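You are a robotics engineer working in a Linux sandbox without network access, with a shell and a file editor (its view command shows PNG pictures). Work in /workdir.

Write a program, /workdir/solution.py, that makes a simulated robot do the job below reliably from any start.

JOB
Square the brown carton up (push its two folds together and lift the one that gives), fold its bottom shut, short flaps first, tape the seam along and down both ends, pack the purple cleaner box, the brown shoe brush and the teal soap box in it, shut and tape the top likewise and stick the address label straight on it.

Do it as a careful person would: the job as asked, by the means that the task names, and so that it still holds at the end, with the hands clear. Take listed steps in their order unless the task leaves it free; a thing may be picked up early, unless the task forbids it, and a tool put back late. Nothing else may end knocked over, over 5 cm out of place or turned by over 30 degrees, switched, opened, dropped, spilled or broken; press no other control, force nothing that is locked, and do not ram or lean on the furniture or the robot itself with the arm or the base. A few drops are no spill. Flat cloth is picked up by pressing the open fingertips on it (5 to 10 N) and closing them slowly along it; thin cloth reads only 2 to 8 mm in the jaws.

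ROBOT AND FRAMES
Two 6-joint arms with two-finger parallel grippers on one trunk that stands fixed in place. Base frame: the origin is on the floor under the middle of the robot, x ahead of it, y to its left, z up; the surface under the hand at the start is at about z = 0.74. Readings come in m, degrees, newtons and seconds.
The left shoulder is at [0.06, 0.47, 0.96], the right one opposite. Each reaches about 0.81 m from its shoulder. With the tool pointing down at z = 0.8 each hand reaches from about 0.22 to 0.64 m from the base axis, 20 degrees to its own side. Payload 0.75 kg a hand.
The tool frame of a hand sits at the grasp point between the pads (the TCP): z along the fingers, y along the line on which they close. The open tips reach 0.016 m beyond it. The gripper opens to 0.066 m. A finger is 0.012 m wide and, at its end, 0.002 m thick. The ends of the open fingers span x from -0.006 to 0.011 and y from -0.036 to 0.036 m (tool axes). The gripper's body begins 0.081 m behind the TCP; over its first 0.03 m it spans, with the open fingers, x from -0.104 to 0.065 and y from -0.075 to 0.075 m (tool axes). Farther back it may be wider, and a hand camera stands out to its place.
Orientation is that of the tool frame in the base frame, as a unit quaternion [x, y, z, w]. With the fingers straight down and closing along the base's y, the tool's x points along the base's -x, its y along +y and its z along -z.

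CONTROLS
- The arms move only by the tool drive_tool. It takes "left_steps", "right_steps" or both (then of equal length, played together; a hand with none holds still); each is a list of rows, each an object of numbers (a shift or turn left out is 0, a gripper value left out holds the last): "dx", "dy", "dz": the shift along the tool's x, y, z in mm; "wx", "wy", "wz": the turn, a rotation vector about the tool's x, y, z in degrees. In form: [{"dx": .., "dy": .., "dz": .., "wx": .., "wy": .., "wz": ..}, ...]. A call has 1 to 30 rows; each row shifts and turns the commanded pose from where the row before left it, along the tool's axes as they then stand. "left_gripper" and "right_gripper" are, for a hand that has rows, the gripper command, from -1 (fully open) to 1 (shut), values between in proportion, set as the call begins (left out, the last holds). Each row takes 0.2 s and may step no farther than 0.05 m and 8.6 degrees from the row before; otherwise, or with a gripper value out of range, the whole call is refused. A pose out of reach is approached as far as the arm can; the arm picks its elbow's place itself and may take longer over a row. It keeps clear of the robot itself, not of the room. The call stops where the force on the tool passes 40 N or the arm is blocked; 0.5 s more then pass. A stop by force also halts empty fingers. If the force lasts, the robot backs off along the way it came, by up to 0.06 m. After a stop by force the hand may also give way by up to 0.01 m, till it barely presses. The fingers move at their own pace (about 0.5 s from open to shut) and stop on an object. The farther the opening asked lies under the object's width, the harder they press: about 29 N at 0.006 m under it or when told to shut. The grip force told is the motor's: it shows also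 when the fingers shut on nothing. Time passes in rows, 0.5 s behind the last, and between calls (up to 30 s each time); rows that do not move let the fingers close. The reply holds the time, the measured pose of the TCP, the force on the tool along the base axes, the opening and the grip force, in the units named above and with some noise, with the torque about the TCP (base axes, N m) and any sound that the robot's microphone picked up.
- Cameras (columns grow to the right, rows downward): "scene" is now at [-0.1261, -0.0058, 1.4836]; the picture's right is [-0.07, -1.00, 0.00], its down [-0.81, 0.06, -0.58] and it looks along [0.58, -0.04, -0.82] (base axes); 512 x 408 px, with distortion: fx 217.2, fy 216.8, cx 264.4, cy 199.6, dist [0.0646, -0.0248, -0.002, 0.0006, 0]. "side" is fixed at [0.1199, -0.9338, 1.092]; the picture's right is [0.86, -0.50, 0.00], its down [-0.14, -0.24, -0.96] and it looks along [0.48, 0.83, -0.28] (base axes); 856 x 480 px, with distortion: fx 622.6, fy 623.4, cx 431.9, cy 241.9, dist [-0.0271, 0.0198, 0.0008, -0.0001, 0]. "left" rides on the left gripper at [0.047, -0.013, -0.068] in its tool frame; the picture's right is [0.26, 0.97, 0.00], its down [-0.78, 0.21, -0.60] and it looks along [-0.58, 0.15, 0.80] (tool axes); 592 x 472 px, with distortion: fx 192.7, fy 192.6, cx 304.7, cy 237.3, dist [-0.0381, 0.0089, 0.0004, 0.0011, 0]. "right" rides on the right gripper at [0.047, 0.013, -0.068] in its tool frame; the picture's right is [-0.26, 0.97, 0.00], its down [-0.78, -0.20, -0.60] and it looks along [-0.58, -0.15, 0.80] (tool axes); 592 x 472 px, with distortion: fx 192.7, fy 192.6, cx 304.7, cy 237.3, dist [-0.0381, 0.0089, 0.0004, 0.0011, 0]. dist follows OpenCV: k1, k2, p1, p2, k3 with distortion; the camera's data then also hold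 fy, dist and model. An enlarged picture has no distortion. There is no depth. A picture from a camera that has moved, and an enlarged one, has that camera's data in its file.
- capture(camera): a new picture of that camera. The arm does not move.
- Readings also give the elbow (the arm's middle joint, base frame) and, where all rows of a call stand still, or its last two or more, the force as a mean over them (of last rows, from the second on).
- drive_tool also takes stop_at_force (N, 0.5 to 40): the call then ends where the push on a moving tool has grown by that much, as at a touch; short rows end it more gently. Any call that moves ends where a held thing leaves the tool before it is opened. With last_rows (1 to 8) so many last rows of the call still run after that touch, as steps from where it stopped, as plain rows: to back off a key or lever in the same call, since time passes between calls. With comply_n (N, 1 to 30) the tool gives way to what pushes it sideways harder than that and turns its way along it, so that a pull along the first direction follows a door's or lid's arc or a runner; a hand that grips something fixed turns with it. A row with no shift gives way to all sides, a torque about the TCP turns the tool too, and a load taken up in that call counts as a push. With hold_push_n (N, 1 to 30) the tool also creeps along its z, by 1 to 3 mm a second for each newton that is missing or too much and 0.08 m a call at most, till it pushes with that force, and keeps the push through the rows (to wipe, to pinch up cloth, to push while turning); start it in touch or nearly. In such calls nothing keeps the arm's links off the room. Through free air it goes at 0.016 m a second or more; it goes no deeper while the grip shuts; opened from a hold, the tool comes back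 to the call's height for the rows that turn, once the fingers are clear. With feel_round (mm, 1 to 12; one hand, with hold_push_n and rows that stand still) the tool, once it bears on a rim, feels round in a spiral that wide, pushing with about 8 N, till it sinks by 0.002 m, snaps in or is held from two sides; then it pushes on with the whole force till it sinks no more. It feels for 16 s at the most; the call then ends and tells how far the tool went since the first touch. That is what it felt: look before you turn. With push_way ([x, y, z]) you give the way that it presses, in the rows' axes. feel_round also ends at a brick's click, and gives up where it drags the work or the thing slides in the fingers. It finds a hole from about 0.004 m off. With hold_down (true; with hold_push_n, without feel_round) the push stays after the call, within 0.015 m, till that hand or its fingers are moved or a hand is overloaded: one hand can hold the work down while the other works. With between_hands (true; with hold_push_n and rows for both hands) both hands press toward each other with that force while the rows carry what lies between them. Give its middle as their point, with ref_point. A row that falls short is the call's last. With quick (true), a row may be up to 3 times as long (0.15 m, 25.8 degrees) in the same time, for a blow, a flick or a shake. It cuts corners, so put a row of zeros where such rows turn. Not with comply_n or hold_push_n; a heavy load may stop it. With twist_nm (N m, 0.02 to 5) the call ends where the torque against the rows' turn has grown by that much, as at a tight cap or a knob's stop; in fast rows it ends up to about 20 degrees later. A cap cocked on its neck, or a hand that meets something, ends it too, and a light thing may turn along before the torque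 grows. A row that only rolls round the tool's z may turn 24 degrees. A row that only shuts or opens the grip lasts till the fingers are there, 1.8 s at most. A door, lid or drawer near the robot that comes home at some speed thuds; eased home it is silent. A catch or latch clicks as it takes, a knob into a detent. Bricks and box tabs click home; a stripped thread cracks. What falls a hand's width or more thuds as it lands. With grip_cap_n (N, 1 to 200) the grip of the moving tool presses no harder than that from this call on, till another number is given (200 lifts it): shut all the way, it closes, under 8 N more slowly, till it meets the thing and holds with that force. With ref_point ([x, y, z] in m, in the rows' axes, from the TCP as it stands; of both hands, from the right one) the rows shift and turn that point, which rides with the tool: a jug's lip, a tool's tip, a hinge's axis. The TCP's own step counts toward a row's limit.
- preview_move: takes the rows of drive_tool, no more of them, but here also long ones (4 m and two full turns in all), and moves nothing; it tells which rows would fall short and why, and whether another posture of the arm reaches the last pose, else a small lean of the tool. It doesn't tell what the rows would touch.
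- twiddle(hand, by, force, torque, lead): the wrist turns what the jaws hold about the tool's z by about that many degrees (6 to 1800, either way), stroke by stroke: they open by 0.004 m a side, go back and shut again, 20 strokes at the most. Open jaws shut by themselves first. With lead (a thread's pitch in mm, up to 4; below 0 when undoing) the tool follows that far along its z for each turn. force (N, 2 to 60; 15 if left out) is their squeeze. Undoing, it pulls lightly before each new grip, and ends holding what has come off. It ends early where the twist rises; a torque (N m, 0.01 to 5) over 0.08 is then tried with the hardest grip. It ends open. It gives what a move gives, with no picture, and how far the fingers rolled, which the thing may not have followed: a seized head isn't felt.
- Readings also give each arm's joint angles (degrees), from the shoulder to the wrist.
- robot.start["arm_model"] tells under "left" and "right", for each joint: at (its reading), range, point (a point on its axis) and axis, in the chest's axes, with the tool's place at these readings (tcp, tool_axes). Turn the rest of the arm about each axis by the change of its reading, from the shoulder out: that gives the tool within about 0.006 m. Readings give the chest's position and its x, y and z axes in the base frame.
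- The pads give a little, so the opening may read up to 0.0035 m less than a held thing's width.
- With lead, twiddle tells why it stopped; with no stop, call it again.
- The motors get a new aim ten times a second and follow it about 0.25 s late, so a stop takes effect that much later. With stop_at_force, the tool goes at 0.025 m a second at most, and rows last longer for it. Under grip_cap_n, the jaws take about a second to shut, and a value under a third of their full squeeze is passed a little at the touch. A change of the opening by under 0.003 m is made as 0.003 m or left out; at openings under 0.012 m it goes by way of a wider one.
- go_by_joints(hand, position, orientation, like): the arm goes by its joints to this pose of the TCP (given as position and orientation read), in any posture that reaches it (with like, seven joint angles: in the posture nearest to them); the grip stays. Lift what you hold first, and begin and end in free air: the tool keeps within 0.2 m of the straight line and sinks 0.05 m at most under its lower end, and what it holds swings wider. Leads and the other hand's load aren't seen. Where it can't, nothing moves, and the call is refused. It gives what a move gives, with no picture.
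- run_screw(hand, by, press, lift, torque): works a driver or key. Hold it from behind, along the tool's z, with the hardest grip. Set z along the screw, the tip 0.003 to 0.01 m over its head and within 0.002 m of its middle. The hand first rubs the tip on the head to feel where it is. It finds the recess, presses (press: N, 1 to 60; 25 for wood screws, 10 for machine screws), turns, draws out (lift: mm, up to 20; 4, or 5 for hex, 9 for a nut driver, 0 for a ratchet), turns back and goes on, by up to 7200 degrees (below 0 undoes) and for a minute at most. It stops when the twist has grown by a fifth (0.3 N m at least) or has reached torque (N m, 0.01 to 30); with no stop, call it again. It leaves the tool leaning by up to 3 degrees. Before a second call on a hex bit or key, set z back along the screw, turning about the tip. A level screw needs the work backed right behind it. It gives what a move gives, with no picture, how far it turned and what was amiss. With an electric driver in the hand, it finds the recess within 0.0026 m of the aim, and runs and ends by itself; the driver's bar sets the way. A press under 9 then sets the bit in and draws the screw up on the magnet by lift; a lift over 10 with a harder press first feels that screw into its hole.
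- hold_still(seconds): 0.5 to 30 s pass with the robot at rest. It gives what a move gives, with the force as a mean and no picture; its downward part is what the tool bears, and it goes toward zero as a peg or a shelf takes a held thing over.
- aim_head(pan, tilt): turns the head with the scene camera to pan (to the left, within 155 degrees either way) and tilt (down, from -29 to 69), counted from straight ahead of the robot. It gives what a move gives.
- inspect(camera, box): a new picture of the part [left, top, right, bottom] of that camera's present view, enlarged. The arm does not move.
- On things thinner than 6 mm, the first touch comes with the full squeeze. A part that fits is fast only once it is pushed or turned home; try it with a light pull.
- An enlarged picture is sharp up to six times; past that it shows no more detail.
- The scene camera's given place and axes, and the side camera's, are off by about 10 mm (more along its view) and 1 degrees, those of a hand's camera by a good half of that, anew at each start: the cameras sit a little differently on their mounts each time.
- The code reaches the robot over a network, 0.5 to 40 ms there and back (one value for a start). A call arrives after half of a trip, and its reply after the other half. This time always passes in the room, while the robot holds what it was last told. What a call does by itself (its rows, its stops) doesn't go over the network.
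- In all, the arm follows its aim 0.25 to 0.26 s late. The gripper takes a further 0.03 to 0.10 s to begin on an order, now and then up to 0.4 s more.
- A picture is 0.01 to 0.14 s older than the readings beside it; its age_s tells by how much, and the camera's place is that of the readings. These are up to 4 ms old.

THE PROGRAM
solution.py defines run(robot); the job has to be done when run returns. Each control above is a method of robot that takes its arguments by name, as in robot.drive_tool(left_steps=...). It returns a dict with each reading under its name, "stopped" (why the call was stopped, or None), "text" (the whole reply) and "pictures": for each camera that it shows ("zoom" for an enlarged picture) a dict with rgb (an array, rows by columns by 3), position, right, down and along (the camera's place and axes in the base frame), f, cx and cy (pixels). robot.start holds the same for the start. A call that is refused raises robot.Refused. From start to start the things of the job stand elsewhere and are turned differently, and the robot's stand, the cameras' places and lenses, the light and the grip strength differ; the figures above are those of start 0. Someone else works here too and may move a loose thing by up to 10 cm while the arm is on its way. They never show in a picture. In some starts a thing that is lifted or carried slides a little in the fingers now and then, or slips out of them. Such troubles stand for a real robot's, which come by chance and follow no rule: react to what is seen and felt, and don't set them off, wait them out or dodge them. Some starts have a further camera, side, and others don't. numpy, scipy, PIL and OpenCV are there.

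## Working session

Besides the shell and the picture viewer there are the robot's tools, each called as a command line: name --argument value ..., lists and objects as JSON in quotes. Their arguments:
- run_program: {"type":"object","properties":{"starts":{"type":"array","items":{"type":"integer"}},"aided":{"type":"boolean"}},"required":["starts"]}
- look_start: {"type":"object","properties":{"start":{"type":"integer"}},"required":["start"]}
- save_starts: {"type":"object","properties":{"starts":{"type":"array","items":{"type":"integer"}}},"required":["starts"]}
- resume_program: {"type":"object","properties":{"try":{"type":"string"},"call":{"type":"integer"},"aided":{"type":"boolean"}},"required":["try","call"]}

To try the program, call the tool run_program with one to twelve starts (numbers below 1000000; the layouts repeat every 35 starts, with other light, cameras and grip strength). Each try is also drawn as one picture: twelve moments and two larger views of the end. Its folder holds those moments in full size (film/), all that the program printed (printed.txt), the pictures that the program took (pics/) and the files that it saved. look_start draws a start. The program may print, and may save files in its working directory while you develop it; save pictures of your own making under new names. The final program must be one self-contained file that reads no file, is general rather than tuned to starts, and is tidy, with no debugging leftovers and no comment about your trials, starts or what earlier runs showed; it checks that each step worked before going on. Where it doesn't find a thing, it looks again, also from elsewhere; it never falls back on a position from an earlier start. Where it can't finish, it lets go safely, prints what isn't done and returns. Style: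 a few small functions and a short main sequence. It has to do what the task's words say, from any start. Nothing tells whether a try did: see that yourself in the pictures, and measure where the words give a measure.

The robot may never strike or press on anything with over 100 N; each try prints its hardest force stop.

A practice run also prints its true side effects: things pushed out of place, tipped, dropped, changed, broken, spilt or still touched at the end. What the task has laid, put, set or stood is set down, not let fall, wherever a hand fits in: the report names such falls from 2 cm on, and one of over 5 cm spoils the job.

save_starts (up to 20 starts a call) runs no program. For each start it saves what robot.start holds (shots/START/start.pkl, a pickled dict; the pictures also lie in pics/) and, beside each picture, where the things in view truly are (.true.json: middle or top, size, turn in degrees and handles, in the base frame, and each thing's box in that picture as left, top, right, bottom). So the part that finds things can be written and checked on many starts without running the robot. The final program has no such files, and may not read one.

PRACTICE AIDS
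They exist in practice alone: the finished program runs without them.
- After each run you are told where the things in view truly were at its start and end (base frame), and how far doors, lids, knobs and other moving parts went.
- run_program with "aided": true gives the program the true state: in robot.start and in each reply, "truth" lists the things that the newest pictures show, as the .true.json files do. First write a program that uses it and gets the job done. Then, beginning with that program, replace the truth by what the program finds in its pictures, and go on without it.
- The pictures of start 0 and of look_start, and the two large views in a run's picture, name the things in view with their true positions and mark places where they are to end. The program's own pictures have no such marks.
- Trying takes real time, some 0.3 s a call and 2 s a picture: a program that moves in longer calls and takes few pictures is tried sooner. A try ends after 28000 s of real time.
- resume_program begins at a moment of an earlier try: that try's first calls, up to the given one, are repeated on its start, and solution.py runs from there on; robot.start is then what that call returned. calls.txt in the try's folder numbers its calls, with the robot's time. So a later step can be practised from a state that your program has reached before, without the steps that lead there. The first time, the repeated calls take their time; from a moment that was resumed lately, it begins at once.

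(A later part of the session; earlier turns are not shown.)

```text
truly, parts that move: brown carton left bottom flap turns from 90 (shut) to 0 (open) degrees: 0 at the start, -9.5 to 158.2 on the way, 90 at the end; brown carton front bottom flap turns from 90 (shut) to 0 (open) degrees: 0 at the start, -1.5 to 90.6 on the way, 90 at the end; brown carton left wall turns from 90 (shut) to 0 (open) degrees: 2 at the start, 2 to 135 on the way, 88.5 at the end; brown carton back bottom flap turns from 90 (shut) to 0 (open) degrees: 0 at the start, -2.8 to 90.7 on the way, 90.3 at the end; brown carton back wall turns from 90 (shut) to 0 (open) degrees: 178 at the start, 45 to 178 on the way, 91.5 at the end; brown carton left top flap turns from 90 (shut) to 0 (open) degrees: 0 at the start, 0 to 0 on the way, -0 at the end; brown carton front top flap turns from 90 (shut) to 0 (open) degrees: 0 at the start, -90 to 2.2 on the way, -49.8 at the end; brown carton right bottom flap turns from 90 (shut) to 0 (open) degrees: -0 at the start, -8.6 to 158.5 on the way, 90 at the end
seal_bottom: the right arm does not reach
While letting go: the right arm does not reach
While letting go: the right arm does not reach
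While letting go: the right arm does not reach
While letting go: the right arm does not reach
While letting go: the right arm does not reach
While letting go: the right arm does not reach
pack: there is no room for the hand round the soap box
    return _attempt(job,step,*a)
  File "solution.py", line 2090, in attempt
    return step(job, *arguments)
  File "solution.py", line 1299, in pack
    park(job, name)
    ~~~~^^^^^^^^^^^
  File "solution.py", line 1257, in park
    spot = parking_spot(job, good, hold)
  File "solution.py", line 1223, in parking_spot
    left_hand = Thing(*squaring_spot(job).at(-.21)[:2], 0, (.13, .21, 0))
                       ~~~~~~~~~~~~~^^^^^
  File "solution.py", line 1090, in squaring_spot
    gun = job.gun.points()
          ^^^^^^^^^^^^^^
AttributeError: 'NoneType' object has no attribute 'points'

start 2144: the program ran to its end; ended at 911 s after 653 calls; force stops 0; side effects: none; picture: runs/108_start2144/film.png
truly, at the start (base frame, m): brown carton middle [0.383, -0.148, 0.742], turned -82.0 degrees; purple cleaner box middle [0.284, 0.101, 0.761], turned -88.0 degrees; brown carton inside top [0.344, -0.154, 0.818], turned -82.0 degrees; brown shoe brush middle [0.355, 0.051, 0.756], turned -84.0 degrees; teal soap box middle [0.456, 0.088, 0.754], turned -87.0 degrees; address label middle [0.54, 0.04, 0.815], turned -74.0 degrees; brown carton left bottom flap middle [0.299, -0.125, 0.748], turned to 0.0 degrees (shut 90.0, open 0.0); brown carton front bottom flap middle [0.3, -0.161, 0.742], turned to 0.0 degrees (shut 90.0, open 0.0); brown carton left wall middle [0.378, -0.114, 0.748], turned to 2.0 degrees (shut 90.0, open 0.0); brown carton back bottom flap middle [0.322, -0.309, 0.751],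 turned to 0.0 degrees (shut 90.0, open 0.0); brown carton left top flap middle [0.457, -0.102, 0.748], turned to 0.0 degrees (shut 90.0, open 0.0); brown carton front top flap middle [0.466, -0.136, 0.742], turned to 0.0 degrees (shut 90.0, open 0.0); brown carton back wall middle [0.405, -0.297, 0.751], turned to 178.0 degrees (shut 90.0, open 0.0); brown carton right bottom flap middle [0.331, -0.343, 0.744], turned to -0.0 degrees (shut 90.0, open 0.0); label feeder middle [0.576, 0.05, 0.777], turned -74.0 degrees; brown carton right wall middle [0.41, -0.332, 0.744], turned to 2.0 degrees (shut 90.0, open 0.0)
truly, at the end (base frame, m): brown carton middle [0.377, -0.152, 0.787], turned 159.0 degrees; purple cleaner box middle [0.388, -0.123, 0.768], turned 162.0 degrees; brown carton inside top [0.404, -0.08, 0.748], turned 159.0 degrees; brown shoe brush middle [0.364, -0.045, 0.764], turned -21.0 degrees; teal soap box middle [0.464, -0.081, 0.761], turned -20.0 degrees; address label middle [0.39, -0.114, 0.835], turned -109.0 degrees; folded teal t-shirt middle [0.428, 0.413, 0.771], turned -89.0 degrees; brown carton front top flap middle [0.391, -0.116, 0.833], turned to 89.8 degrees (shut 90.0, open 0.0); folded teal t-shirt middle [0.431, 0.417, 0.75], turned -91.0 degrees; red tape gun middle [0.449, -0.516, 0.769], turned 11.0 degrees; brown carton right top flap middle [0.334, -0.053, 0.829], turned to 89.9 degrees (shut 90.0, open 0.0); brown carton left top flap middle [0.472, -0.106, 0.829], turned to 89.9 degrees (shut 90.0, open 0.0); brown carton front bottom flap middle [0.391, -0.116, 0.742], turned to 90.0 degrees (shut 90.0, open 0.0); brown carton back top flap middle [0.415, -0.043, 0.833], turned to 90.2 degrees (shut 90.0, open 0.0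); brown carton right wall middle [0.298, -0.04, 0.787], turned to 88.7 degrees (shut 90.0, open 0.0); brown carton back wall middle [0.428, -0.007, 0.787], turned to 91.3 degrees (shut 90.0, open 0.0)
truly, parts that move: brown carton left bottom flap turns from 90 (shut) to 0 (open) degrees: 0 at the start, -4 to 158.3 on the way, 89.7 at the end; brown carton front bottom flap turns from 90 (shut) to 0 (open) degrees: 0 at the start, -1.4 to 90.5 on the way, 90 at the end; brown carton left wall turns from 90 (shut) to 0 (open) degrees: 2 at the start, 2 to 135 on the way, 88.7 at the end; brown carton back bottom flap turns from 90 (shut) to 0 (open) degrees: 0 at the start, -1.4 to 90.6 on the way, 90 at the end; brown carton left top flap turns from 90 (shut) to 0 (open) degrees: 0 at the start, 0 to 117.4 on the way, 89.9 at the end; brown carton front top flap turns from 90 (shut) to 0 (open) degrees: 0 at the start, -87.8 to 90.3 on the way, 89.8 at the end; brown carton back wall turns from 90 (shut) to 0 (open) degrees: 178 at the start, 45 to 178 on the way, 91.3 at the end; brown carton right bottom flap turns from 90 (shut) to 0 (open) degrees: -0 at the start, -9.1 to 157.3 on the way, 89.7 at the end

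start 2145: the program ran to its end; ended at 968 s after 686 calls; force stops 0; side effects: none; picture: runs/108_start2145/film.png
truly, at the start (base frame, m): brown carton middle [0.438, -0.145, 0.742], turned -90.0 degrees; purple cleaner box middle [0.315, 0.173, 0.761], turned -95.0 degrees; brown carton inside top [0.398, -0.145, 0.818], turned -90.0 degrees; brown shoe brush middle [0.436, 0.168, 0.756], turned 1.0 degrees; teal soap box middle [0.453, 0.07, 0.754], turned -95.0 degrees; address label middle [0.536, 0.08, 0.815], turned -90.0 degrees; brown carton left bottom flap middle [0.358, -0.11, 0.748], turned to 0.0 degrees (shut 90.0, open 0.0); brown carton front bottom flap middle [0.354, -0.145, 0.742], turned to 0.0 degrees (shut 90.0, open 0.0); brown carton left wall middle [0.438, -0.11, 0.748], turned to 2.0 degrees (shut 90.0, open 0.0); brown carton back bottom flap middle [0.354, -0.295, 0.751], turned to 0.0 degrees (shut 90.0, open 0.0); label feeder middle [0.574, 0.08, 0.777], turned -90.0 degrees; brown carton back wall middle [0.438, -0.295, 0.751], turned to 178.0 degrees (shut 90.0, open 0.0); brown carton left top flap middle [0.518, -0.11, 0.748], turned to 0.0 degrees (shut 90.0, open 0.0); brown carton front top flap middle [0.522, -0.145, 0.742], turned to 0.0 degrees (shut 90.0, open 0.0); brown carton back top flap middle [0.522, -0.295, 0.751], turned to 0.0 degrees (shut 90.0, open 0.0); folded teal t-shirt middle [0.428, 0.413, 0.771], turned -89.0 degrees
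truly, at the end (base frame, m): brown carton middle [0.421, -0.143, 0.787], turned 166.0 degrees; purple cleaner box middle [0.435, -0.117, 0.768], turned -17.0 degrees; brown carton inside top [0.44, -0.069, 0.748], turned 166.0 degrees; brown shoe brush middle [0.4, -0.043, 0.764], turned -15.0 degrees; teal soap box middle [0.496, -0.068, 0.761], turned 165.0 degrees; address label middle [0.43, -0.105, 0.836], turned -103.0 degrees; folded teal t-shirt middle [0.428, 0.413, 0.771], turned -89.0 degrees; folded teal t-shirt middle [0.431, 0.417, 0.75], turned -91.0 degrees; brown carton front top flap middle [0.43, -0.106, 0.833], turned to 89.8 degrees (shut 90.0, open 0.0); red tape gun middle [0.457, -0.523, 0.769], turned 11.0 degrees; brown carton right top flap middle [0.367, -0.05, 0.829], turned to 89.7 degrees (shut 90.0, open 0.0); brown carton back top flap middle [0.447, -0.03, 0.833], turned to 89.9 degrees (shut 90.0, open 0.0); brown carton back wall middle [0.456, 0.007, 0.787], turned to 91.0 degrees (shut 90.0, open 0.0); brown carton right wall middle [0.33, -0.041, 0.787], turned to 89.0 degrees (shut 90.0, open 0.0); brown carton left top flap middle [0.51, -0.087, 0.829], turned to 89.7 degrees (shut 90.0, open 0.0); brown carton front bottom flap middle [0.43, -0.106, 0.742], turned to 90.0 degrees (shut 90.0, open 0.0)
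truly, parts that move: brown carton left bottom flap turns from 90 (shut) to 0 (open) degrees: 0 at the start, -4.8 to 158.9 on the way, 89.7 at the end; brown carton front bottom flap turns from 90 (shut) to 0 (open) degrees: 0 at the start, -2.1 to 90.5 on the way, 90 at the end; brown carton left wall turns from 90 (shut) to 0 (open) degrees: 2 at the start, 2 to 135 on the way, 89 at the end; brown carton back bottom flap turns from 90 (shut) to 0 (open) degrees: 0 at the start, -1.4 to 90.5 on the way, 90 at the end; brown carton back wall turns from 90 (shut) to 0 (open) degrees: 178 at the start, 45 to 178 on the way, 91 at the end; brown carton left top flap turns from 90 (shut) to 0 (open) degrees: 0 at the start, 0 to 116.2 on the way, 89.7 at the end; brown carton front top flap turns from 90 (shut) to 0 (open) degrees: 0 at the start, -85.7 to 90.3 on the way, 89.8 at the end; brown carton back top flap turns from 90 (shut) to 0 (open) degrees: 0 at the start, -83.9 to 90.3 on the way, 89.9 at the end
park: the fingertips feel nothing
pack: stopped in row 7 (left hand): the held thing left the tool; the commanded pose is no

start 2149: the program ran to its end; ended at 975 s after 701 calls; force stops 0; side effects: none; picture: runs/108_start2149/film.png
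truly, at the start (base frame, m): brown carton middle [0.43, -0.288, 0.742], turned -112.0 degrees; purple cleaner box middle [0.308, -0.053, 0.761], turned -78.0 degrees; brown carton inside top [0.393, -0.273, 0.818], turned -112.0 degrees; brown shoe brush middle [0.383, -0.035, 0.756], turned -90.0 degrees; teal soap box middle [0.466, 0.02, 0.754], turned 163.0 degrees; address label middle [0.581, -0.005, 0.815], turned -99.0 degrees; brown carton back bottom flap middle [0.296, -0.395, 0.751], turned to 0.0 degrees (shut 90.0, open 0.0); brown carton back wall middle [0.374, -0.427, 0.751], turned to 178.0 degrees (shut 90.0, open 0.0); brown carton right bottom flap middle [0.286, -0.429, 0.744], turned to -0.0 degrees (shut 90.0, open 0.0); brown carton front bottom flap middle [0.352, -0.256, 0.742], turned to 0.0 degrees (shut 90.0, open 0.0); brown carton left bottom flap middle [0.369, -0.225, 0.748], turned to 0.0 degrees (shut 90.0, open 0.0); brown carton left wall middle [0.443, -0.255, 0.748], turned to 2.0 degrees (shut 90.0, open 0.0); brown carton back top flap middle [0.451, -0.458, 0.751], turned to 0.0 degrees (shut 90.0, open 0.0); brown carton front top flap middle [0.507, -0.319, 0.742], turned to 0.0 degrees (shut 90.0, open 0.0); brown carton left top flap middle [0.517, -0.285, 0.748], turned to 0.0 degrees (shut 90.0, open 0.0); red tape gun middle [0.481, -0.591, 0.769], turned 20.0 degrees
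truly, at the end (base frame, m): brown carton middle [0.396, -0.182, 0.787], turned 159.0 degrees; purple cleaner box middle [0.406, -0.151, 0.768], turned -21.0 degrees; brown carton inside top [0.424, -0.111, 0.748], turned 159.0 degrees; brown shoe brush middle [0.381, -0.074, 0.764], turned -23.0 degrees; teal soap box middle [0.477, -0.112, 0.761], turned 159.0 degrees; address label middle [0.408, -0.148, 0.836], turned -110.0 degrees; folded teal t-shirt middle [0.428, 0.313, 0.771], turned -89.0 degrees; brown carton front top flap middle [0.41, -0.147, 0.833], turned to 89.8 degrees (shut 90.0, open 0.0); folded teal t-shirt middle [0.431, 0.317, 0.75], turned -91.0 degrees; brown carton right top flap middle [0.354, -0.083, 0.829], turned to 89.7 degrees (shut 90.0, open 0.0); brown carton left top flap middle [0.491, -0.137, 0.829], turned to 89.7 degrees (shut 90.0, open 0.0); brown carton back top flap middle [0.436, -0.074, 0.833], turned to 89.6 degrees (shut 90.0, open 0.0); brown carton right wall middle [0.318, -0.07, 0.787], turned to 89.2 degrees (shut 90.0, open 0.0); brown carton front bottom flap middle [0.41, -0.147, 0.742], turned to 90.0 degrees (shut 90.0, open 0.0); brown carton right bottom flap middle [0.354, -0.083, 0.745], turned to 89.7 degrees (shut 90.0, open 0.0); brown carton left wall middle [0.527, -0.15, 0.787], turned to 89.2 degrees (shut 90.0, open 0.0)
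truly, parts that move: brown carton back bottom flap turns from 90 (shut) to 0 (open) degrees: 0 at the start, -0.2 to 90.6 on the way, 90 at the end; brown carton back wall turns from 90 (shut) to 0 (open) degrees: 178 at the start, 45 to 178 on the way, 90.8 at the end; brown carton right bottom flap turns from 90 (shut) to 0 (open) degrees: -0 at the start, -11.7 to 158.9 on the way, 89.7 at the end; brown carton front bottom flap turns from 90 (shut) to 0 (open) degrees: 0 at the start, -2.4 to 90.6 on the way, 90 at the end; brown carton left bottom flap turns from 90 (shut) to 0 (open) degrees: 0 at the start, -4.6 to 159.1 on the way, 89.7 at the end; brown carton left wall turns from 90 (shut) to 0 (open) degrees: 2 at the start, 2 to 135 on the way, 89.2 at the end; brown carton back top flap turns from 90 (shut) to 0 (open) degrees: 0 at the start, -81.2 to 90.3 on the way, 89.6 at the end; brown carton front top flap turns from 90 (shut) to 0 (open) degrees: 0 at the start, -83.9 to 90.3 on the way, 89.8 at the end
pack: a finger has come down on the cleaner box

start 2150: the program ran to its end; ended at 851 s after 631 calls; force stops 0; side effects: none; picture: runs/108_start2150/film.png
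truly, at the start (base frame, m): brown carton middle [0.438, -0.055, 0.742], turned -97.0 degrees; purple cleaner box middle [0.279, 0.065, 0.761], turned 91.0 degrees; brown carton inside top [0.398, -0.05, 0.818], turned -97.0 degrees; brown shoe brush middle [0.373, 0.135, 0.756], turned 71.0 degrees; teal soap box middle [0.461, 0.153, 0.754], turned 84.0 degrees; address label middle [0.573, 0.19, 0.815], turned -86.0 degrees; brown carton back wall middle [0.419, -0.204, 0.751], turned to 178.0 degrees (shut 90.0, open 0.0); brown carton back bottom flap middle [0.336, -0.193, 0.751], turned to 0.0 degrees (shut 90.0, open 0.0); brown carton front bottom flap middle [0.354, -0.045, 0.742], turned to 0.0 degrees (shut 90.0, open 0.0); brown carton back top flap middle [0.503, -0.214, 0.751], turned to 0.0 degrees (shut 90.0, open 0.0); brown carton left wall middle [0.442, -0.02, 0.748], turned to 2.0 degrees (shut 90.0, open 0.0); brown carton left bottom flap middle [0.363, -0.01, 0.748], turned to 0.0 degrees (shut 90.0, open 0.0); brown carton front top flap middle [0.521, -0.065, 0.742], turned to 0.0 degrees (shut 90.0, open 0.0); brown carton left top flap middle [0.521, -0.03, 0.748], turned to 0.0 degrees (shut 90.0, open 0.0); red tape gun middle [0.428, -0.4, 0.769], turned -1.0 degrees; label feeder middle [0.611, 0.193, 0.777], turned -86.0 degrees
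truly, at the end (base frame, m): brown carton middle [0.398, -0.144, 0.787], turned 162.0 degrees; purple cleaner box middle [0.41, -0.117, 0.768], turned 162.0 degrees; brown carton inside top [0.423, -0.072, 0.748], turned 162.0 degrees; brown shoe brush middle [0.384, -0.041, 0.764], turned 161.0 degrees; teal soap box middle [0.484, -0.075, 0.761], turned 162.0 degrees; address label middle [0.41, -0.108, 0.835], turned -105.0 degrees; red tape gun middle [0.431, -0.403, 0.769], turned -4.0 degrees; brown carton front top flap middle [0.41, -0.108, 0.833], turned to 89.8 degrees (shut 90.0, open 0.0); yellow knob middle [0.313, -0.582, 0.75], turned 90.0 degrees; folded teal t-shirt middle [0.428, 0.513, 0.771], turned -89.0 degrees; brown carton right top flap middle [0.352, -0.047, 0.829], turned to 89.9 degrees (shut 90.0, open 0.0); red toe brush middle [0.404, -0.635, 0.786], turned -90.0 degrees; brown carton left top flap middle [0.491, -0.095, 0.829], turned to 89.9 degrees (shut 90.0, open 0.0); folded teal t-shirt middle [0.431, 0.517, 0.75], turned -91.0 degrees; brown carton right wall middle [0.315, -0.036, 0.787], turned to 89.0 degrees (shut 90.0, open 0.0); brown carton back top flap middle [0.433, -0.034, 0.833], turned to 90.2 degrees (shut 90.0, open 0.0)
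truly, parts that move: brown carton back wall turns from 90 (shut) to 0 (open) degrees: 178 at the start, 45 to 178 on the way, 91 at the end; brown carton back bottom flap turns from 90 (shut) to 0 (open) degrees: 0 at the start, -0.6 to 90.9 on the way, 90 at the end; brown carton front bottom flap turns from 90 (shut) to 0 (open) degrees: 0 at the start, -0.3 to 90.7 on the way, 90 at the end; brown carton back top flap turns from 90 (shut) to 0 (open) degrees: 0 at the start, -86.1 to 90.3 on the way, 90.2 at the end; brown carton left wall turns from 90 (shut) to 0 (open) degrees: 2 at the start, 2 to 135 on the way, 89 at the end; brown carton left bottom flap turns from 90 (shut) to 0 (open) degrees: 0 at the start, -7.7 to 159.4 on the way, 89.7 at the end; brown carton front top flap turns from 90 (shut) to 0 (open) degrees: 0 at the start, -87.5 to 90.3 on the way, 89.8 at the end; brown carton left top flap turns from 90 (shut) to 0 (open) degrees: 0 at the start, 0 to 120 on the way, 89.9 at the end

start 2165: the program ran to its end; ended at 951 s after 667 calls; force stops 0; side effects: none; picture: runs/108_start2165/film.png
truly, at the start (base frame, m): purple cleaner box middle [0.308, 0.035, 0.761], turned -88.0 degrees; brown carton inside top [0.398, -0.195, 0.818], turned -90.0 degrees; brown shoe brush middle [0.381, 0.03, 0.756], turned -93.0 degrees; teal soap box middle [0.453, 0.02, 0.754], turned -95.0 degrees; address label middle [0.536, 0.03, 0.815], turned -90.0 degrees; brown carton back bottom flap middle [0.354, -0.345, 0.751], turned to 0.0 degrees (shut 90.0, open 0.0); brown carton back wall middle [0.438, -0.345, 0.751], turned to 178.0 degrees (shut 90.0, open 0.0); brown carton right bottom flap middle [0.358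, -0.38, 0.744], turned to -0.0 degrees (shut 90.0, open 0.0); brown carton front bottom flap middle [0.354, -0.195, 0.742], turned to 0.0 degrees (shut 90.0, open 0.0); brown carton right wall middle [0.438, -0.38, 0.744], turned to 2.0 degrees (shut 90.0, open 0.0); brown carton left bottom flap middle [0.358, -0.16, 0.748], turned to 0.0 degrees (shut 90.0, open 0.0); brown carton left wall middle [0.438, -0.16, 0.748], turned to 2.0 degrees (shut 90.0, open 0.0); brown carton back top flap middle [0.522, -0.345, 0.751], turned to 0.0 degrees (shut 90.0, open 0.0); brown carton right top flap middle [0.518, -0.38, 0.744], turned to -0.0 degrees (shut 90.0, open 0.0); brown carton front top flap middle [0.522, -0.195, 0.742], turned to 0.0 degrees (shut 90.0, open 0.0); brown carton left top flap middle [0.518, -0.16, 0.748], turned to 0.0 degrees (shut 90.0, open 0.0)
truly, at the end (base frame, m): brown carton middle [0.393, -0.155, 0.787], turned 156.0 degrees; purple cleaner box middle [0.411, -0.123, 0.768], turned -21.0 degrees; brown carton inside top [0.424, -0.085, 0.748], turned 156.0 degrees; brown shoe brush middle [0.388, -0.048, 0.764], turned -25.0 degrees; teal soap box middle [0.489, -0.087, 0.761], turned -23.0 degrees; address label middle [0.412, -0.117, 0.835], turned -111.0 degrees; folded teal t-shirt middle [0.428, 0.363, 0.771], turned -89.0 degrees; folded teal t-shirt middle [0.431, 0.367, 0.75], turned -91.0 degrees; brown carton front top flap middle [0.408, -0.12, 0.833], turned to 89.9 degrees (shut 90.0, open 0.0); brown carton right top flap middle [0.355, -0.054, 0.829], turned to 89.7 degrees (shut 90.0, open 0.0); brown carton left top flap middle [0.49, -0.114, 0.829], turned to 89.7 degrees (shut 90.0, open 0.0); red tape gun middle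 [0.441, -0.583, 0.769], turned 11.0 degrees; brown carton front bottom flap middle [0.408, -0.12, 0.742], turned to 90.0 degrees (shut 90.0, open 0.0); brown carton back top flap middle [0.437, -0.048, 0.833], turned to 89.9 degrees (shut 90.0, open 0.0); brown carton right wall middle [0.32, -0.039, 0.787], turned to 88.9 degrees (shut 90.0, open 0.0); brown carton left wall middle [0.525, -0.129, 0.787], turned to 88.9 degrees (shut 90.0, open 0.0)
truly, parts that move: brown carton back bottom flap turns from 90 (shut) to 0 (open) degrees: 0 at the start, -1.6 to 90.5 on the way, 90 at the end; brown carton back wall turns from 90 (shut) to 0 (open) degrees: 178 at the start, 45 to 178 on the way, 91.1 at the end; brown carton right bottom flap turns from 90 (shut) to 0 (open) degrees: -0 at the start, -10.4 to 158.8 on the way, 89.7 at the end; brown carton front bottom flap turns from 90 (shut) to 0 (open) degrees: 0 at the start, -1 to 90.5 on the way, 90 at the end; brown carton right wall turns from 90 (shut) to 0 (open) degrees: 2 at the start, 2 to 135 on the way, 88.9 at the end; brown carton left bottom flap turns from 90 (shut) to 0 (open) degrees: 0 at the start, -8.2 to 159.1 on the way, 89.7 at the end; brown carton left wall turns from 90 (shut) to 0 (open) degrees: 2 at the start, 2 to 135 on the way, 88.9 at the end; brown carton back top flap turns from 90 (shut) to 0 (open) degrees: 0 at the start, -87.4 to 90.3 on the way, 89.9 at the end
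park: the jaws did not close on the thing

start 2166: the program ran to its end; ended at 1183 s after 817 calls; force stops 0; side effects: none; picture: runs/108_start2166/film.png
truly, at the start (base frame, m): purple cleaner box middle [0.343, 0.052, 0.761], turned -85.0 degrees; brown carton inside top [0.455, -0.221, 0.818], turned -102.0 degrees; brown shoe brush middle [0.459, 0.078, 0.756], turned 149.0 degrees; teal soap box middle [0.442, -0.045, 0.754], turned -79.0 degrees; address label middle [0.6, 0.039, 0.815], turned -107.0 degrees; brown carton back bottom flap middle [0.379, -0.358, 0.751], turned to 0.0 degrees (shut 90.0, open 0.0); brown carton back wall middle [0.461, -0.376, 0.751], turned to 178.0 degrees (shut 90.0, open 0.0); brown carton back top flap middle [0.543, -0.394, 0.751], turned to 0.0 degrees (shut 90.0, open 0.0); brown carton front bottom flap middle [0.411, -0.212, 0.742], turned to 0.0 degrees (shut 90.0, open 0.0); brown carton left bottom flap middle [0.423, -0.178, 0.748], turned to 0.0 degrees (shut 90.0, open 0.0); brown carton left wall middle [0.501, -0.195, 0.748], turned to 2.0 degrees (shut 90.0, open 0.0); brown carton front top flap middle [0.575, -0.247, 0.742], turned to 0.0 degrees (shut 90.0, open 0.0); brown carton left top flap middle [0.579, -0.212, 0.748], turned to 0.0 degrees (shut 90.0, open 0.0); red tape gun middle [0.501, -0.587, 0.769], turned 6.0 degrees; label feeder middle [0.636, 0.028, 0.777], turned -107.0 degrees; folded teal t-shirt middle [0.478, 0.363, 0.771], turned -89.0 degrees
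truly, at the end (base frame, m): brown carton middle [0.41, -0.133, 0.787], turned 158.0 degrees; purple cleaner box middle [0.418, -0.108, 0.768], turned -21.0 degrees; brown carton inside top [0.438, -0.062, 0.748], turned 158.0 degrees; brown shoe brush middle [0.397, -0.028, 0.764], turned 158.0 degrees; teal soap box middle [0.493, -0.069, 0.761], turned -22.0 degrees; address label middle [0.423, -0.096, 0.836], turned -110.0 degrees; folded teal t-shirt middle [0.478, 0.363, 0.771], turned -89.0 degrees; folded teal t-shirt middle [0.481, 0.367, 0.75], turned -91.0 degrees; brown carton front top flap middle [0.424, -0.097, 0.833], turned to 89.6 degrees (shut 90.0, open 0.0); brown carton right top flap middle [0.369, -0.033, 0.829], turned to 89.7 degrees (shut 90.0, open 0.0); brown carton right wall middle [0.334, -0.019, 0.787], turned to 89.1 degrees (shut 90.0, open 0.0); brown carton left top flap middle [0.505, -0.089, 0.829], turned to 89.7 degrees (shut 90.0, open 0.0); brown carton back top flap middle [0.451, -0.025, 0.833], turned to 90.1 degrees (shut 90.0, open 0.0); brown carton back wall middle [0.465, 0.011, 0.787], turned to 90.9 degrees (shut 90.0, open 0.0); red tape gun middle [0.503, -0.575, 0.769], turned 5.0 degrees; brown carton front bottom flap middle [0.424, -0.097, 0.742], turned to 90.0 degrees (shut 90.0, open 0.0)
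truly, parts that move: brown carton back bottom flap turns from 90 (shut) to 0 (open) degrees: 0 at the start, -1.4 to 90.9 on the way, 90 at the end; brown carton back wall turns from 90 (shut) to 0 (open) degrees: 178 at the start, 45 to 178 on the way, 90.9 at the end; brown carton back top flap turns from 90 (shut) to 0 (open) degrees: 0 at the start, -83.1 to 90.3 on the way, 90.1 at the end; brown carton front bottom flap turns from 90 (shut) to 0 (open) degrees: 0 at the start, -1.2 to 90.6 on the way, 90 at the end; brown carton left bottom flap turns from 90 (shut) to 0 (open) degrees: 0 at the start, -10.3 to 158.5 on the way, 89.7 at the end; brown carton left wall turns from 90 (shut) to 0 (open) degrees: 2 at the start, 2 to 135 on the way, 89.1 at the end; brown carton front top flap turns from 90 (shut) to 0 (open) degrees: 0 at the start, -86.2 to 90.3 on the way, 89.6 at the end; brown carton left top flap turns from 90 (shut) to 0 (open) degrees: 0 at the start, 0 to 118.8 on the way, 89.7 at the end
seal_bottom: tape is missing on the seam
seal_bottom: tape is missing on the seam

start 2168: the program ran to its end; ended at 1015 s after 712 calls; force stops 0; side effects: none; picture: runs/108_start2168/film.png
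truly, at the start (base frame, m): brown carton middle [0.447, -0.13, 0.742], turned -105.0 degrees; purple cleaner box middle [0.278, 0.151, 0.761], turned 89.0 degrees; brown carton inside top [0.409, -0.119, 0.818], turned -105.0 degrees; brown shoe brush middle [0.383, 0.138, 0.756], turned -79.0 degrees; teal soap box middle [0.453, 0.07, 0.754], turned -95.0 degrees; address label middle [0.536, 0.08, 0.815], turned -90.0 degrees; brown carton back wall middle [0.409, -0.274, 0.751], turned to 178.0 degrees (shut 90.0, open 0.0); brown carton back top flap middle [0.49, -0.296, 0.751], turned to 0.0 degrees (shut 90.0, open 0.0); brown carton back bottom flap middle [0.328, -0.253, 0.751], turned to 0.0 degrees (shut 90.0, open 0.0); brown carton right bottom flap middle [0.323, -0.288, 0.744], turned to -0.0 degrees (shut 90.0, open 0.0); brown carton front top flap middle [0.528, -0.151, 0.742], turned to 0.0 degrees (shut 90.0, open 0.0); brown carton left wall middle [0.456, -0.096, 0.748], turned to 2.0 degrees (shut 90.0, open 0.0); brown carton front bottom flap middle [0.366, -0.108, 0.742], turned to 0.0 degrees (shut 90.0, open 0.0); brown carton left top flap middle [0.534, -0.116, 0.748], turned to 0.0 degrees (shut 90.0, open 0.0); brown carton left bottom flap middle [0.379, -0.075, 0.748], turned to 0.0 degrees (shut 90.0, open 0.0); red tape gun middle [0.447, -0.526, 0.769], turned 10.0 degrees
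truly, at the end (base frame, m): brown carton middle [0.422, -0.124, 0.787], turned 172.0 degrees; purple cleaner box middle [0.423, -0.093, 0.768], turned 171.0 degrees; brown carton inside top [0.432, -0.048, 0.748], turned 172.0 degrees; brown shoe brush middle [0.388, -0.024, 0.764], turned -9.0 degrees; teal soap box middle [0.484, -0.04, 0.761], turned -7.0 degrees; address label middle [0.428, -0.083, 0.836], turned -96.0 degrees; folded teal t-shirt middle [0.428, 0.413, 0.771], turned -89.0 degrees; folded teal t-shirt middle [0.431, 0.417, 0.75], turned -91.0 degrees; red tape gun middle [0.451, -0.525, 0.769], turned 13.0 degrees; brown carton front top flap middle [0.427, -0.086, 0.834], turned to 89.2 degrees (shut 90.0, open 0.0); brown carton back top flap middle [0.435, -0.009, 0.833], turned to 89.9 degrees (shut 90.0, open 0.0); brown carton right top flap middle [0.358, -0.037, 0.829], turned to 89.7 degrees (shut 90.0, open 0.0); brown carton back wall middle [0.44, 0.029, 0.787], turned to 91.0 degrees (shut 90.0, open 0.0); brown carton right wall middle [0.32, -0.032, 0.787], turned to 89.0 degrees (shut 90.0, open 0.0); brown carton front bottom flap middle [0.427, -0.086, 0.742], turned to 90.0 degrees (shut 90.0, open 0.0); brown carton left top flap middle [0.504, -0.058, 0.829], turned to 89.7 degrees (shut 90.0, open 0.0)
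truly, parts that move: brown carton back wall turns from 90 (shut) to 0 (open) degrees: 178 at the start, 45 to 178 on the way, 91 at the end; brown carton back top flap turns from 90 (shut) to 0 (open) degrees: 0 at the start, -84.1 to 90.3 on the way, 89.9 at the end; brown carton back bottom flap turns from 90 (shut) to 0 (open) degrees: 0 at the start, -1.5 to 90.5 on the way, 90 at the end; brown carton right bottom flap turns from 90 (shut) to 0 (open) degrees: -0 at the start, -10.1 to 158.5 on the way, 89.7 at the end; brown carton front top flap turns from 90 (shut) to 0 (open) degrees: 0 at the start, -83.7 to 90.3 on the way, 89.2 at the end; brown carton left wall turns from 90 (shut) to 0 (open) degrees: 2 at the start, 2 to 135 on the way, 89 at the end; brown carton front bottom flap turns from 90 (shut) to 0 (open) degrees: 0 at the start, -1 to 90.5 on the way, 90 at the end; brown carton left top flap turns from 90 (shut) to 0 (open) degrees: 0 at the start, 0 to 120 on the way, 89.7 at the end
seal_bottom: the jaws did not close on the thing

start 2141: the program ran to its end; ended at 909 s after 644 calls; force stops 0; side effects: none; picture: runs/108_start2141/film.png
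truly, at the start (base frame, m): brown carton middle [0.504, -0.121, 0.742], turned -90.0 degrees; purple cleaner box middle [0.422, 0.077, 0.761], turned 90.0 degrees; brown carton inside top [0.464, -0.121, 0.818], turned -90.0 degrees; brown shoe brush middle [0.489, 0.113, 0.756], turned -91.0 degrees; teal soap box middle [0.555, 0.1, 0.754], turned -94.0 degrees; address label middle [0.619, 0.081, 0.815], turned -90.0 degrees; brown carton back bottom flap middle [0.419, -0.271, 0.751], turned to 0.0 degrees (shut 90.0, open 0.0); brown carton back wall middle [0.503, -0.271, 0.751], turned to 178.0 degrees (shut 90.0, open 0.0); brown carton front bottom flap middle [0.42, -0.121, 0.742], turned to 0.0 degrees (shut 90.0, open 0.0); brown carton left bottom flap middle [0.424, -0.086, 0.748], turned to 0.0 degrees (shut 90.0, open 0.0); brown carton left wall middle [0.504, -0.086, 0.748], turned to 2.0 degrees (shut 90.0, open 0.0); brown carton back top flap middle [0.587, -0.272, 0.751], turned to 0.0 degrees (shut 90.0, open 0.0); brown carton front top flap middle [0.588, -0.122, 0.742], turned to 0.0 degrees (shut 90.0, open 0.0); brown carton left top flap middle [0.584, -0.087, 0.748], turned to 0.0 degrees (shut 90.0, open 0.0); red tape gun middle [0.579, -0.501, 0.769], turned 23.0 degrees; label feeder middle [0.657, 0.082, 0.777], turned -90.0 degrees
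truly, at the end (base frame, m): brown carton middle [0.417, -0.083, 0.787], turned 165.0 degrees; purple cleaner box middle [0.418, -0.052, 0.768], turned 164.0 degrees; brown carton inside top [0.438, -0.009, 0.748], turned 165.0 degrees; brown shoe brush middle [0.396, 0.021, 0.764], turned 165.0 degrees; teal soap box middle [0.498, -0.009, 0.761], turned -12.0 degrees; address label middle [0.427, -0.047, 0.836], turned -103.0 degrees; brown carton right top flap middle [0.366, 0.012, 0.829], turned to 89.7 degrees (shut 90.0, open 0.0); brown carton right wall middle [0.329, 0.021, 0.787], turned to 89.0 degrees (shut 90.0, open 0.0); brown carton back top flap middle [0.445, 0.029, 0.833], turned to 89.7 degrees (shut 90.0, open 0.0); brown carton back wall middle [0.455, 0.066, 0.787], turned to 91.0 degrees (shut 90.0, open 0.0); folded teal t-shirt middle [0.528, 0.413, 0.771], turned -89.0 degrees; brown carton front top flap middle [0.428, -0.046, 0.833], turned to 89.6 degrees (shut 90.0, open 0.0); brown carton right bottom flap middle [0.366, 0.012, 0.745], turned to 89.7 degrees (shut 90.0, open 0.0); folded teal t-shirt middle [0.531, 0.417, 0.75], turned -91.0 degrees; brown carton back bottom flap middle [0.445, 0.029, 0.742], turned to 90.0 degrees (shut 90.0, open 0.0); red tape gun middle [0.574, -0.501, 0.769], turned 23.0 degrees
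truly, parts that move: brown carton back bottom flap turns from 90 (shut) to 0 (open) degrees: 0 at the start, -0.2 to 90.8 on the way, 90 at the end; brown carton back wall turns from 90 (shut) to 0 (open) degrees: 178 at the start, 45 to 178 on the way, 91 at the end; brown carton front bottom flap turns from 90 (shut) to 0 (open) degrees: 0 at the start, -0.7 to 90.6 on the way, 90 at the end; brown carton left bottom flap turns from 90 (shut) to 0 (open) degrees: 0 at the start, -5.6 to 159.2 on the way, 89.7 at the end; brown carton left wall turns from 90 (shut) to 0 (open) degrees: 2 at the start, 2 to 135 on the way, 89 at the end; brown carton back top flap turns from 90 (shut) to 0 (open) degrees: 0 at the start, -84.1 to 90.3 on the way, 89.7 at the end; brown carton front top flap turns from 90 (shut) to 0 (open) degrees: 0 at the start, -89.1 to 90.3 on the way, 89.6 at the end; brown carton left top flap turns from 90 (shut) to 0 (open) degrees: 0 at the start, 0 to 120.5 on the way, 89.7 at the end
stand_up: a pose is out of reach

start 2147: the program ran to its end; ended at 1269 s after 924 calls; force stops 0; side effects: none; picture: runs/108_start2147/film.png
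truly, at the start (base frame, m): purple cleaner box middle [0.339, 0.135, 0.761], turned -111.0 degrees; brown carton inside top [0.448, -0.095, 0.818], turned -90.0 degrees; brown shoe brush middle [0.431, 0.13, 0.756], turned -93.0 degrees; teal soap box middle [0.503, 0.12, 0.754], turned -95.0 degrees; address label middle [0.586, 0.13, 0.815], turned -90.0 degrees; brown carton back bottom flap middle [0.404, -0.245, 0.751], turned to 0.0 degrees (shut 90.0, open 0.0); brown carton front bottom flap middle [0.404, -0.095, 0.742], turned to 0.0 degrees (shut 90.0, open 0.0); brown carton left bottom flap middle [0.408, -0.06, 0.748], turned to 0.0 degrees (shut 90.0, open 0.0); brown carton back wall middle [0.488, -0.245, 0.751], turned to 178.0 degrees (shut 90.0, open 0.0); brown carton left wall middle [0.488, -0.06, 0.748], turned to 2.0 degrees (shut 90.0, open 0.0); brown carton back top flap middle [0.572, -0.245, 0.751], turned to 0.0 degrees (shut 90.0, open 0.0); brown carton front top flap middle [0.572, -0.095, 0.742], turned to 0.0 degrees (shut 90.0, open 0.0); brown carton left top flap middle [0.568, -0.06, 0.748], turned to 0.0 degrees (shut 90.0, open 0.0); red tape gun middle [0.497, -0.476, 0.769], turned 10.0 degrees; label feeder middle [0.624, 0.13, 0.777], turned -90.0 degrees
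truly, at the end (base frame, m): brown carton middle [0.464, -0.104, 0.787], turned 175.0 degrees; purple cleaner box middle [0.47, -0.077, 0.768], turned -7.0 degrees; brown carton inside top [0.471, -0.027, 0.748], turned 175.0 degrees; brown shoe brush middle [0.427, -0.01, 0.764], turned -6.0 degrees; teal soap box middle [0.531, -0.02, 0.761], turned -5.0 degrees; address label middle [0.468, -0.062, 0.836], turned -92.0 degrees; red tape gun middle [0.497, -0.467, 0.769], turned 8.0 degrees; folded teal t-shirt middle [0.478, 0.463, 0.771], turned -89.0 degrees; brown carton right top flap middle [0.397, -0.02, 0.829], turned to 89.6 degrees (shut 90.0, open 0.0); brown carton back top flap middle [0.473, 0.011, 0.834], turned to 88.9 degrees (shut 90.0, open 0.0); folded teal t-shirt middle [0.481, 0.467, 0.75], turned -91.0 degrees; brown carton front top flap middle [0.468, -0.066, 0.833], turned to 89.4 degrees (shut 90.0, open 0.0); brown carton back wall middle [0.476, 0.049, 0.787], turned to 90.8 degrees (shut 90.0, open 0.0); brown carton right wall middle [0.359, -0.017, 0.787], turned to 89.2 degrees (shut 90.0, open 0.0); yellow knob middle [0.363, -0.632, 0.75], turned 90.0 degrees; brown carton right bottom flap middle [0.397, -0.02, 0.745], turned to 89.7 degrees (shut 90.0, open 0.0)
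truly, parts that move: brown carton back bottom flap turns from 90 (shut) to 0 (open) degrees: 0 at the start, -1.9 to 90.5 on the way, 90 at the end; brown carton front bottom flap turns from 90 (shut) to 0 (open) degrees: 0 at the start, -1.1 to 90.5 on the way, 89.9 at the end; brown carton left bottom flap turns from 90 (shut) to 0 (open) degrees: 0 at the start, -6.4 to 157.8 on the way, 89.7 at the end; brown carton back wall turns from 90 (shut) to 0 (open) degrees: 178 at the start, 45 to 178 on the way, 90.8 at the end; brown carton left wall turns from 90 (shut) to 0 (open) degrees: 2 at the start, 2 to 135 on the way, 89.2 at the end; brown carton back top flap turns from 90 (shut) to 0 (open) degrees: 0 at the start, -77.6 to 90.3 on the way, 88.9 at the end; brown carton front top flap turns from 90 (shut) to 0 (open) degrees: 0 at the start, -87.4 to 90.3 on the way, 89.4 at the end; brown carton left top flap turns from 90 (shut) to 0 (open) degrees: 0 at the start, 0 to 120.4 on the way, 89.7 at the end
seal_top: the right arm does not reach
seal_top: stopped in row 5 (right hand): the held thing left the tool; the commanded pose 
seal_top: tape is missing on the near end
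take_label: the label stayed in the feeder
```

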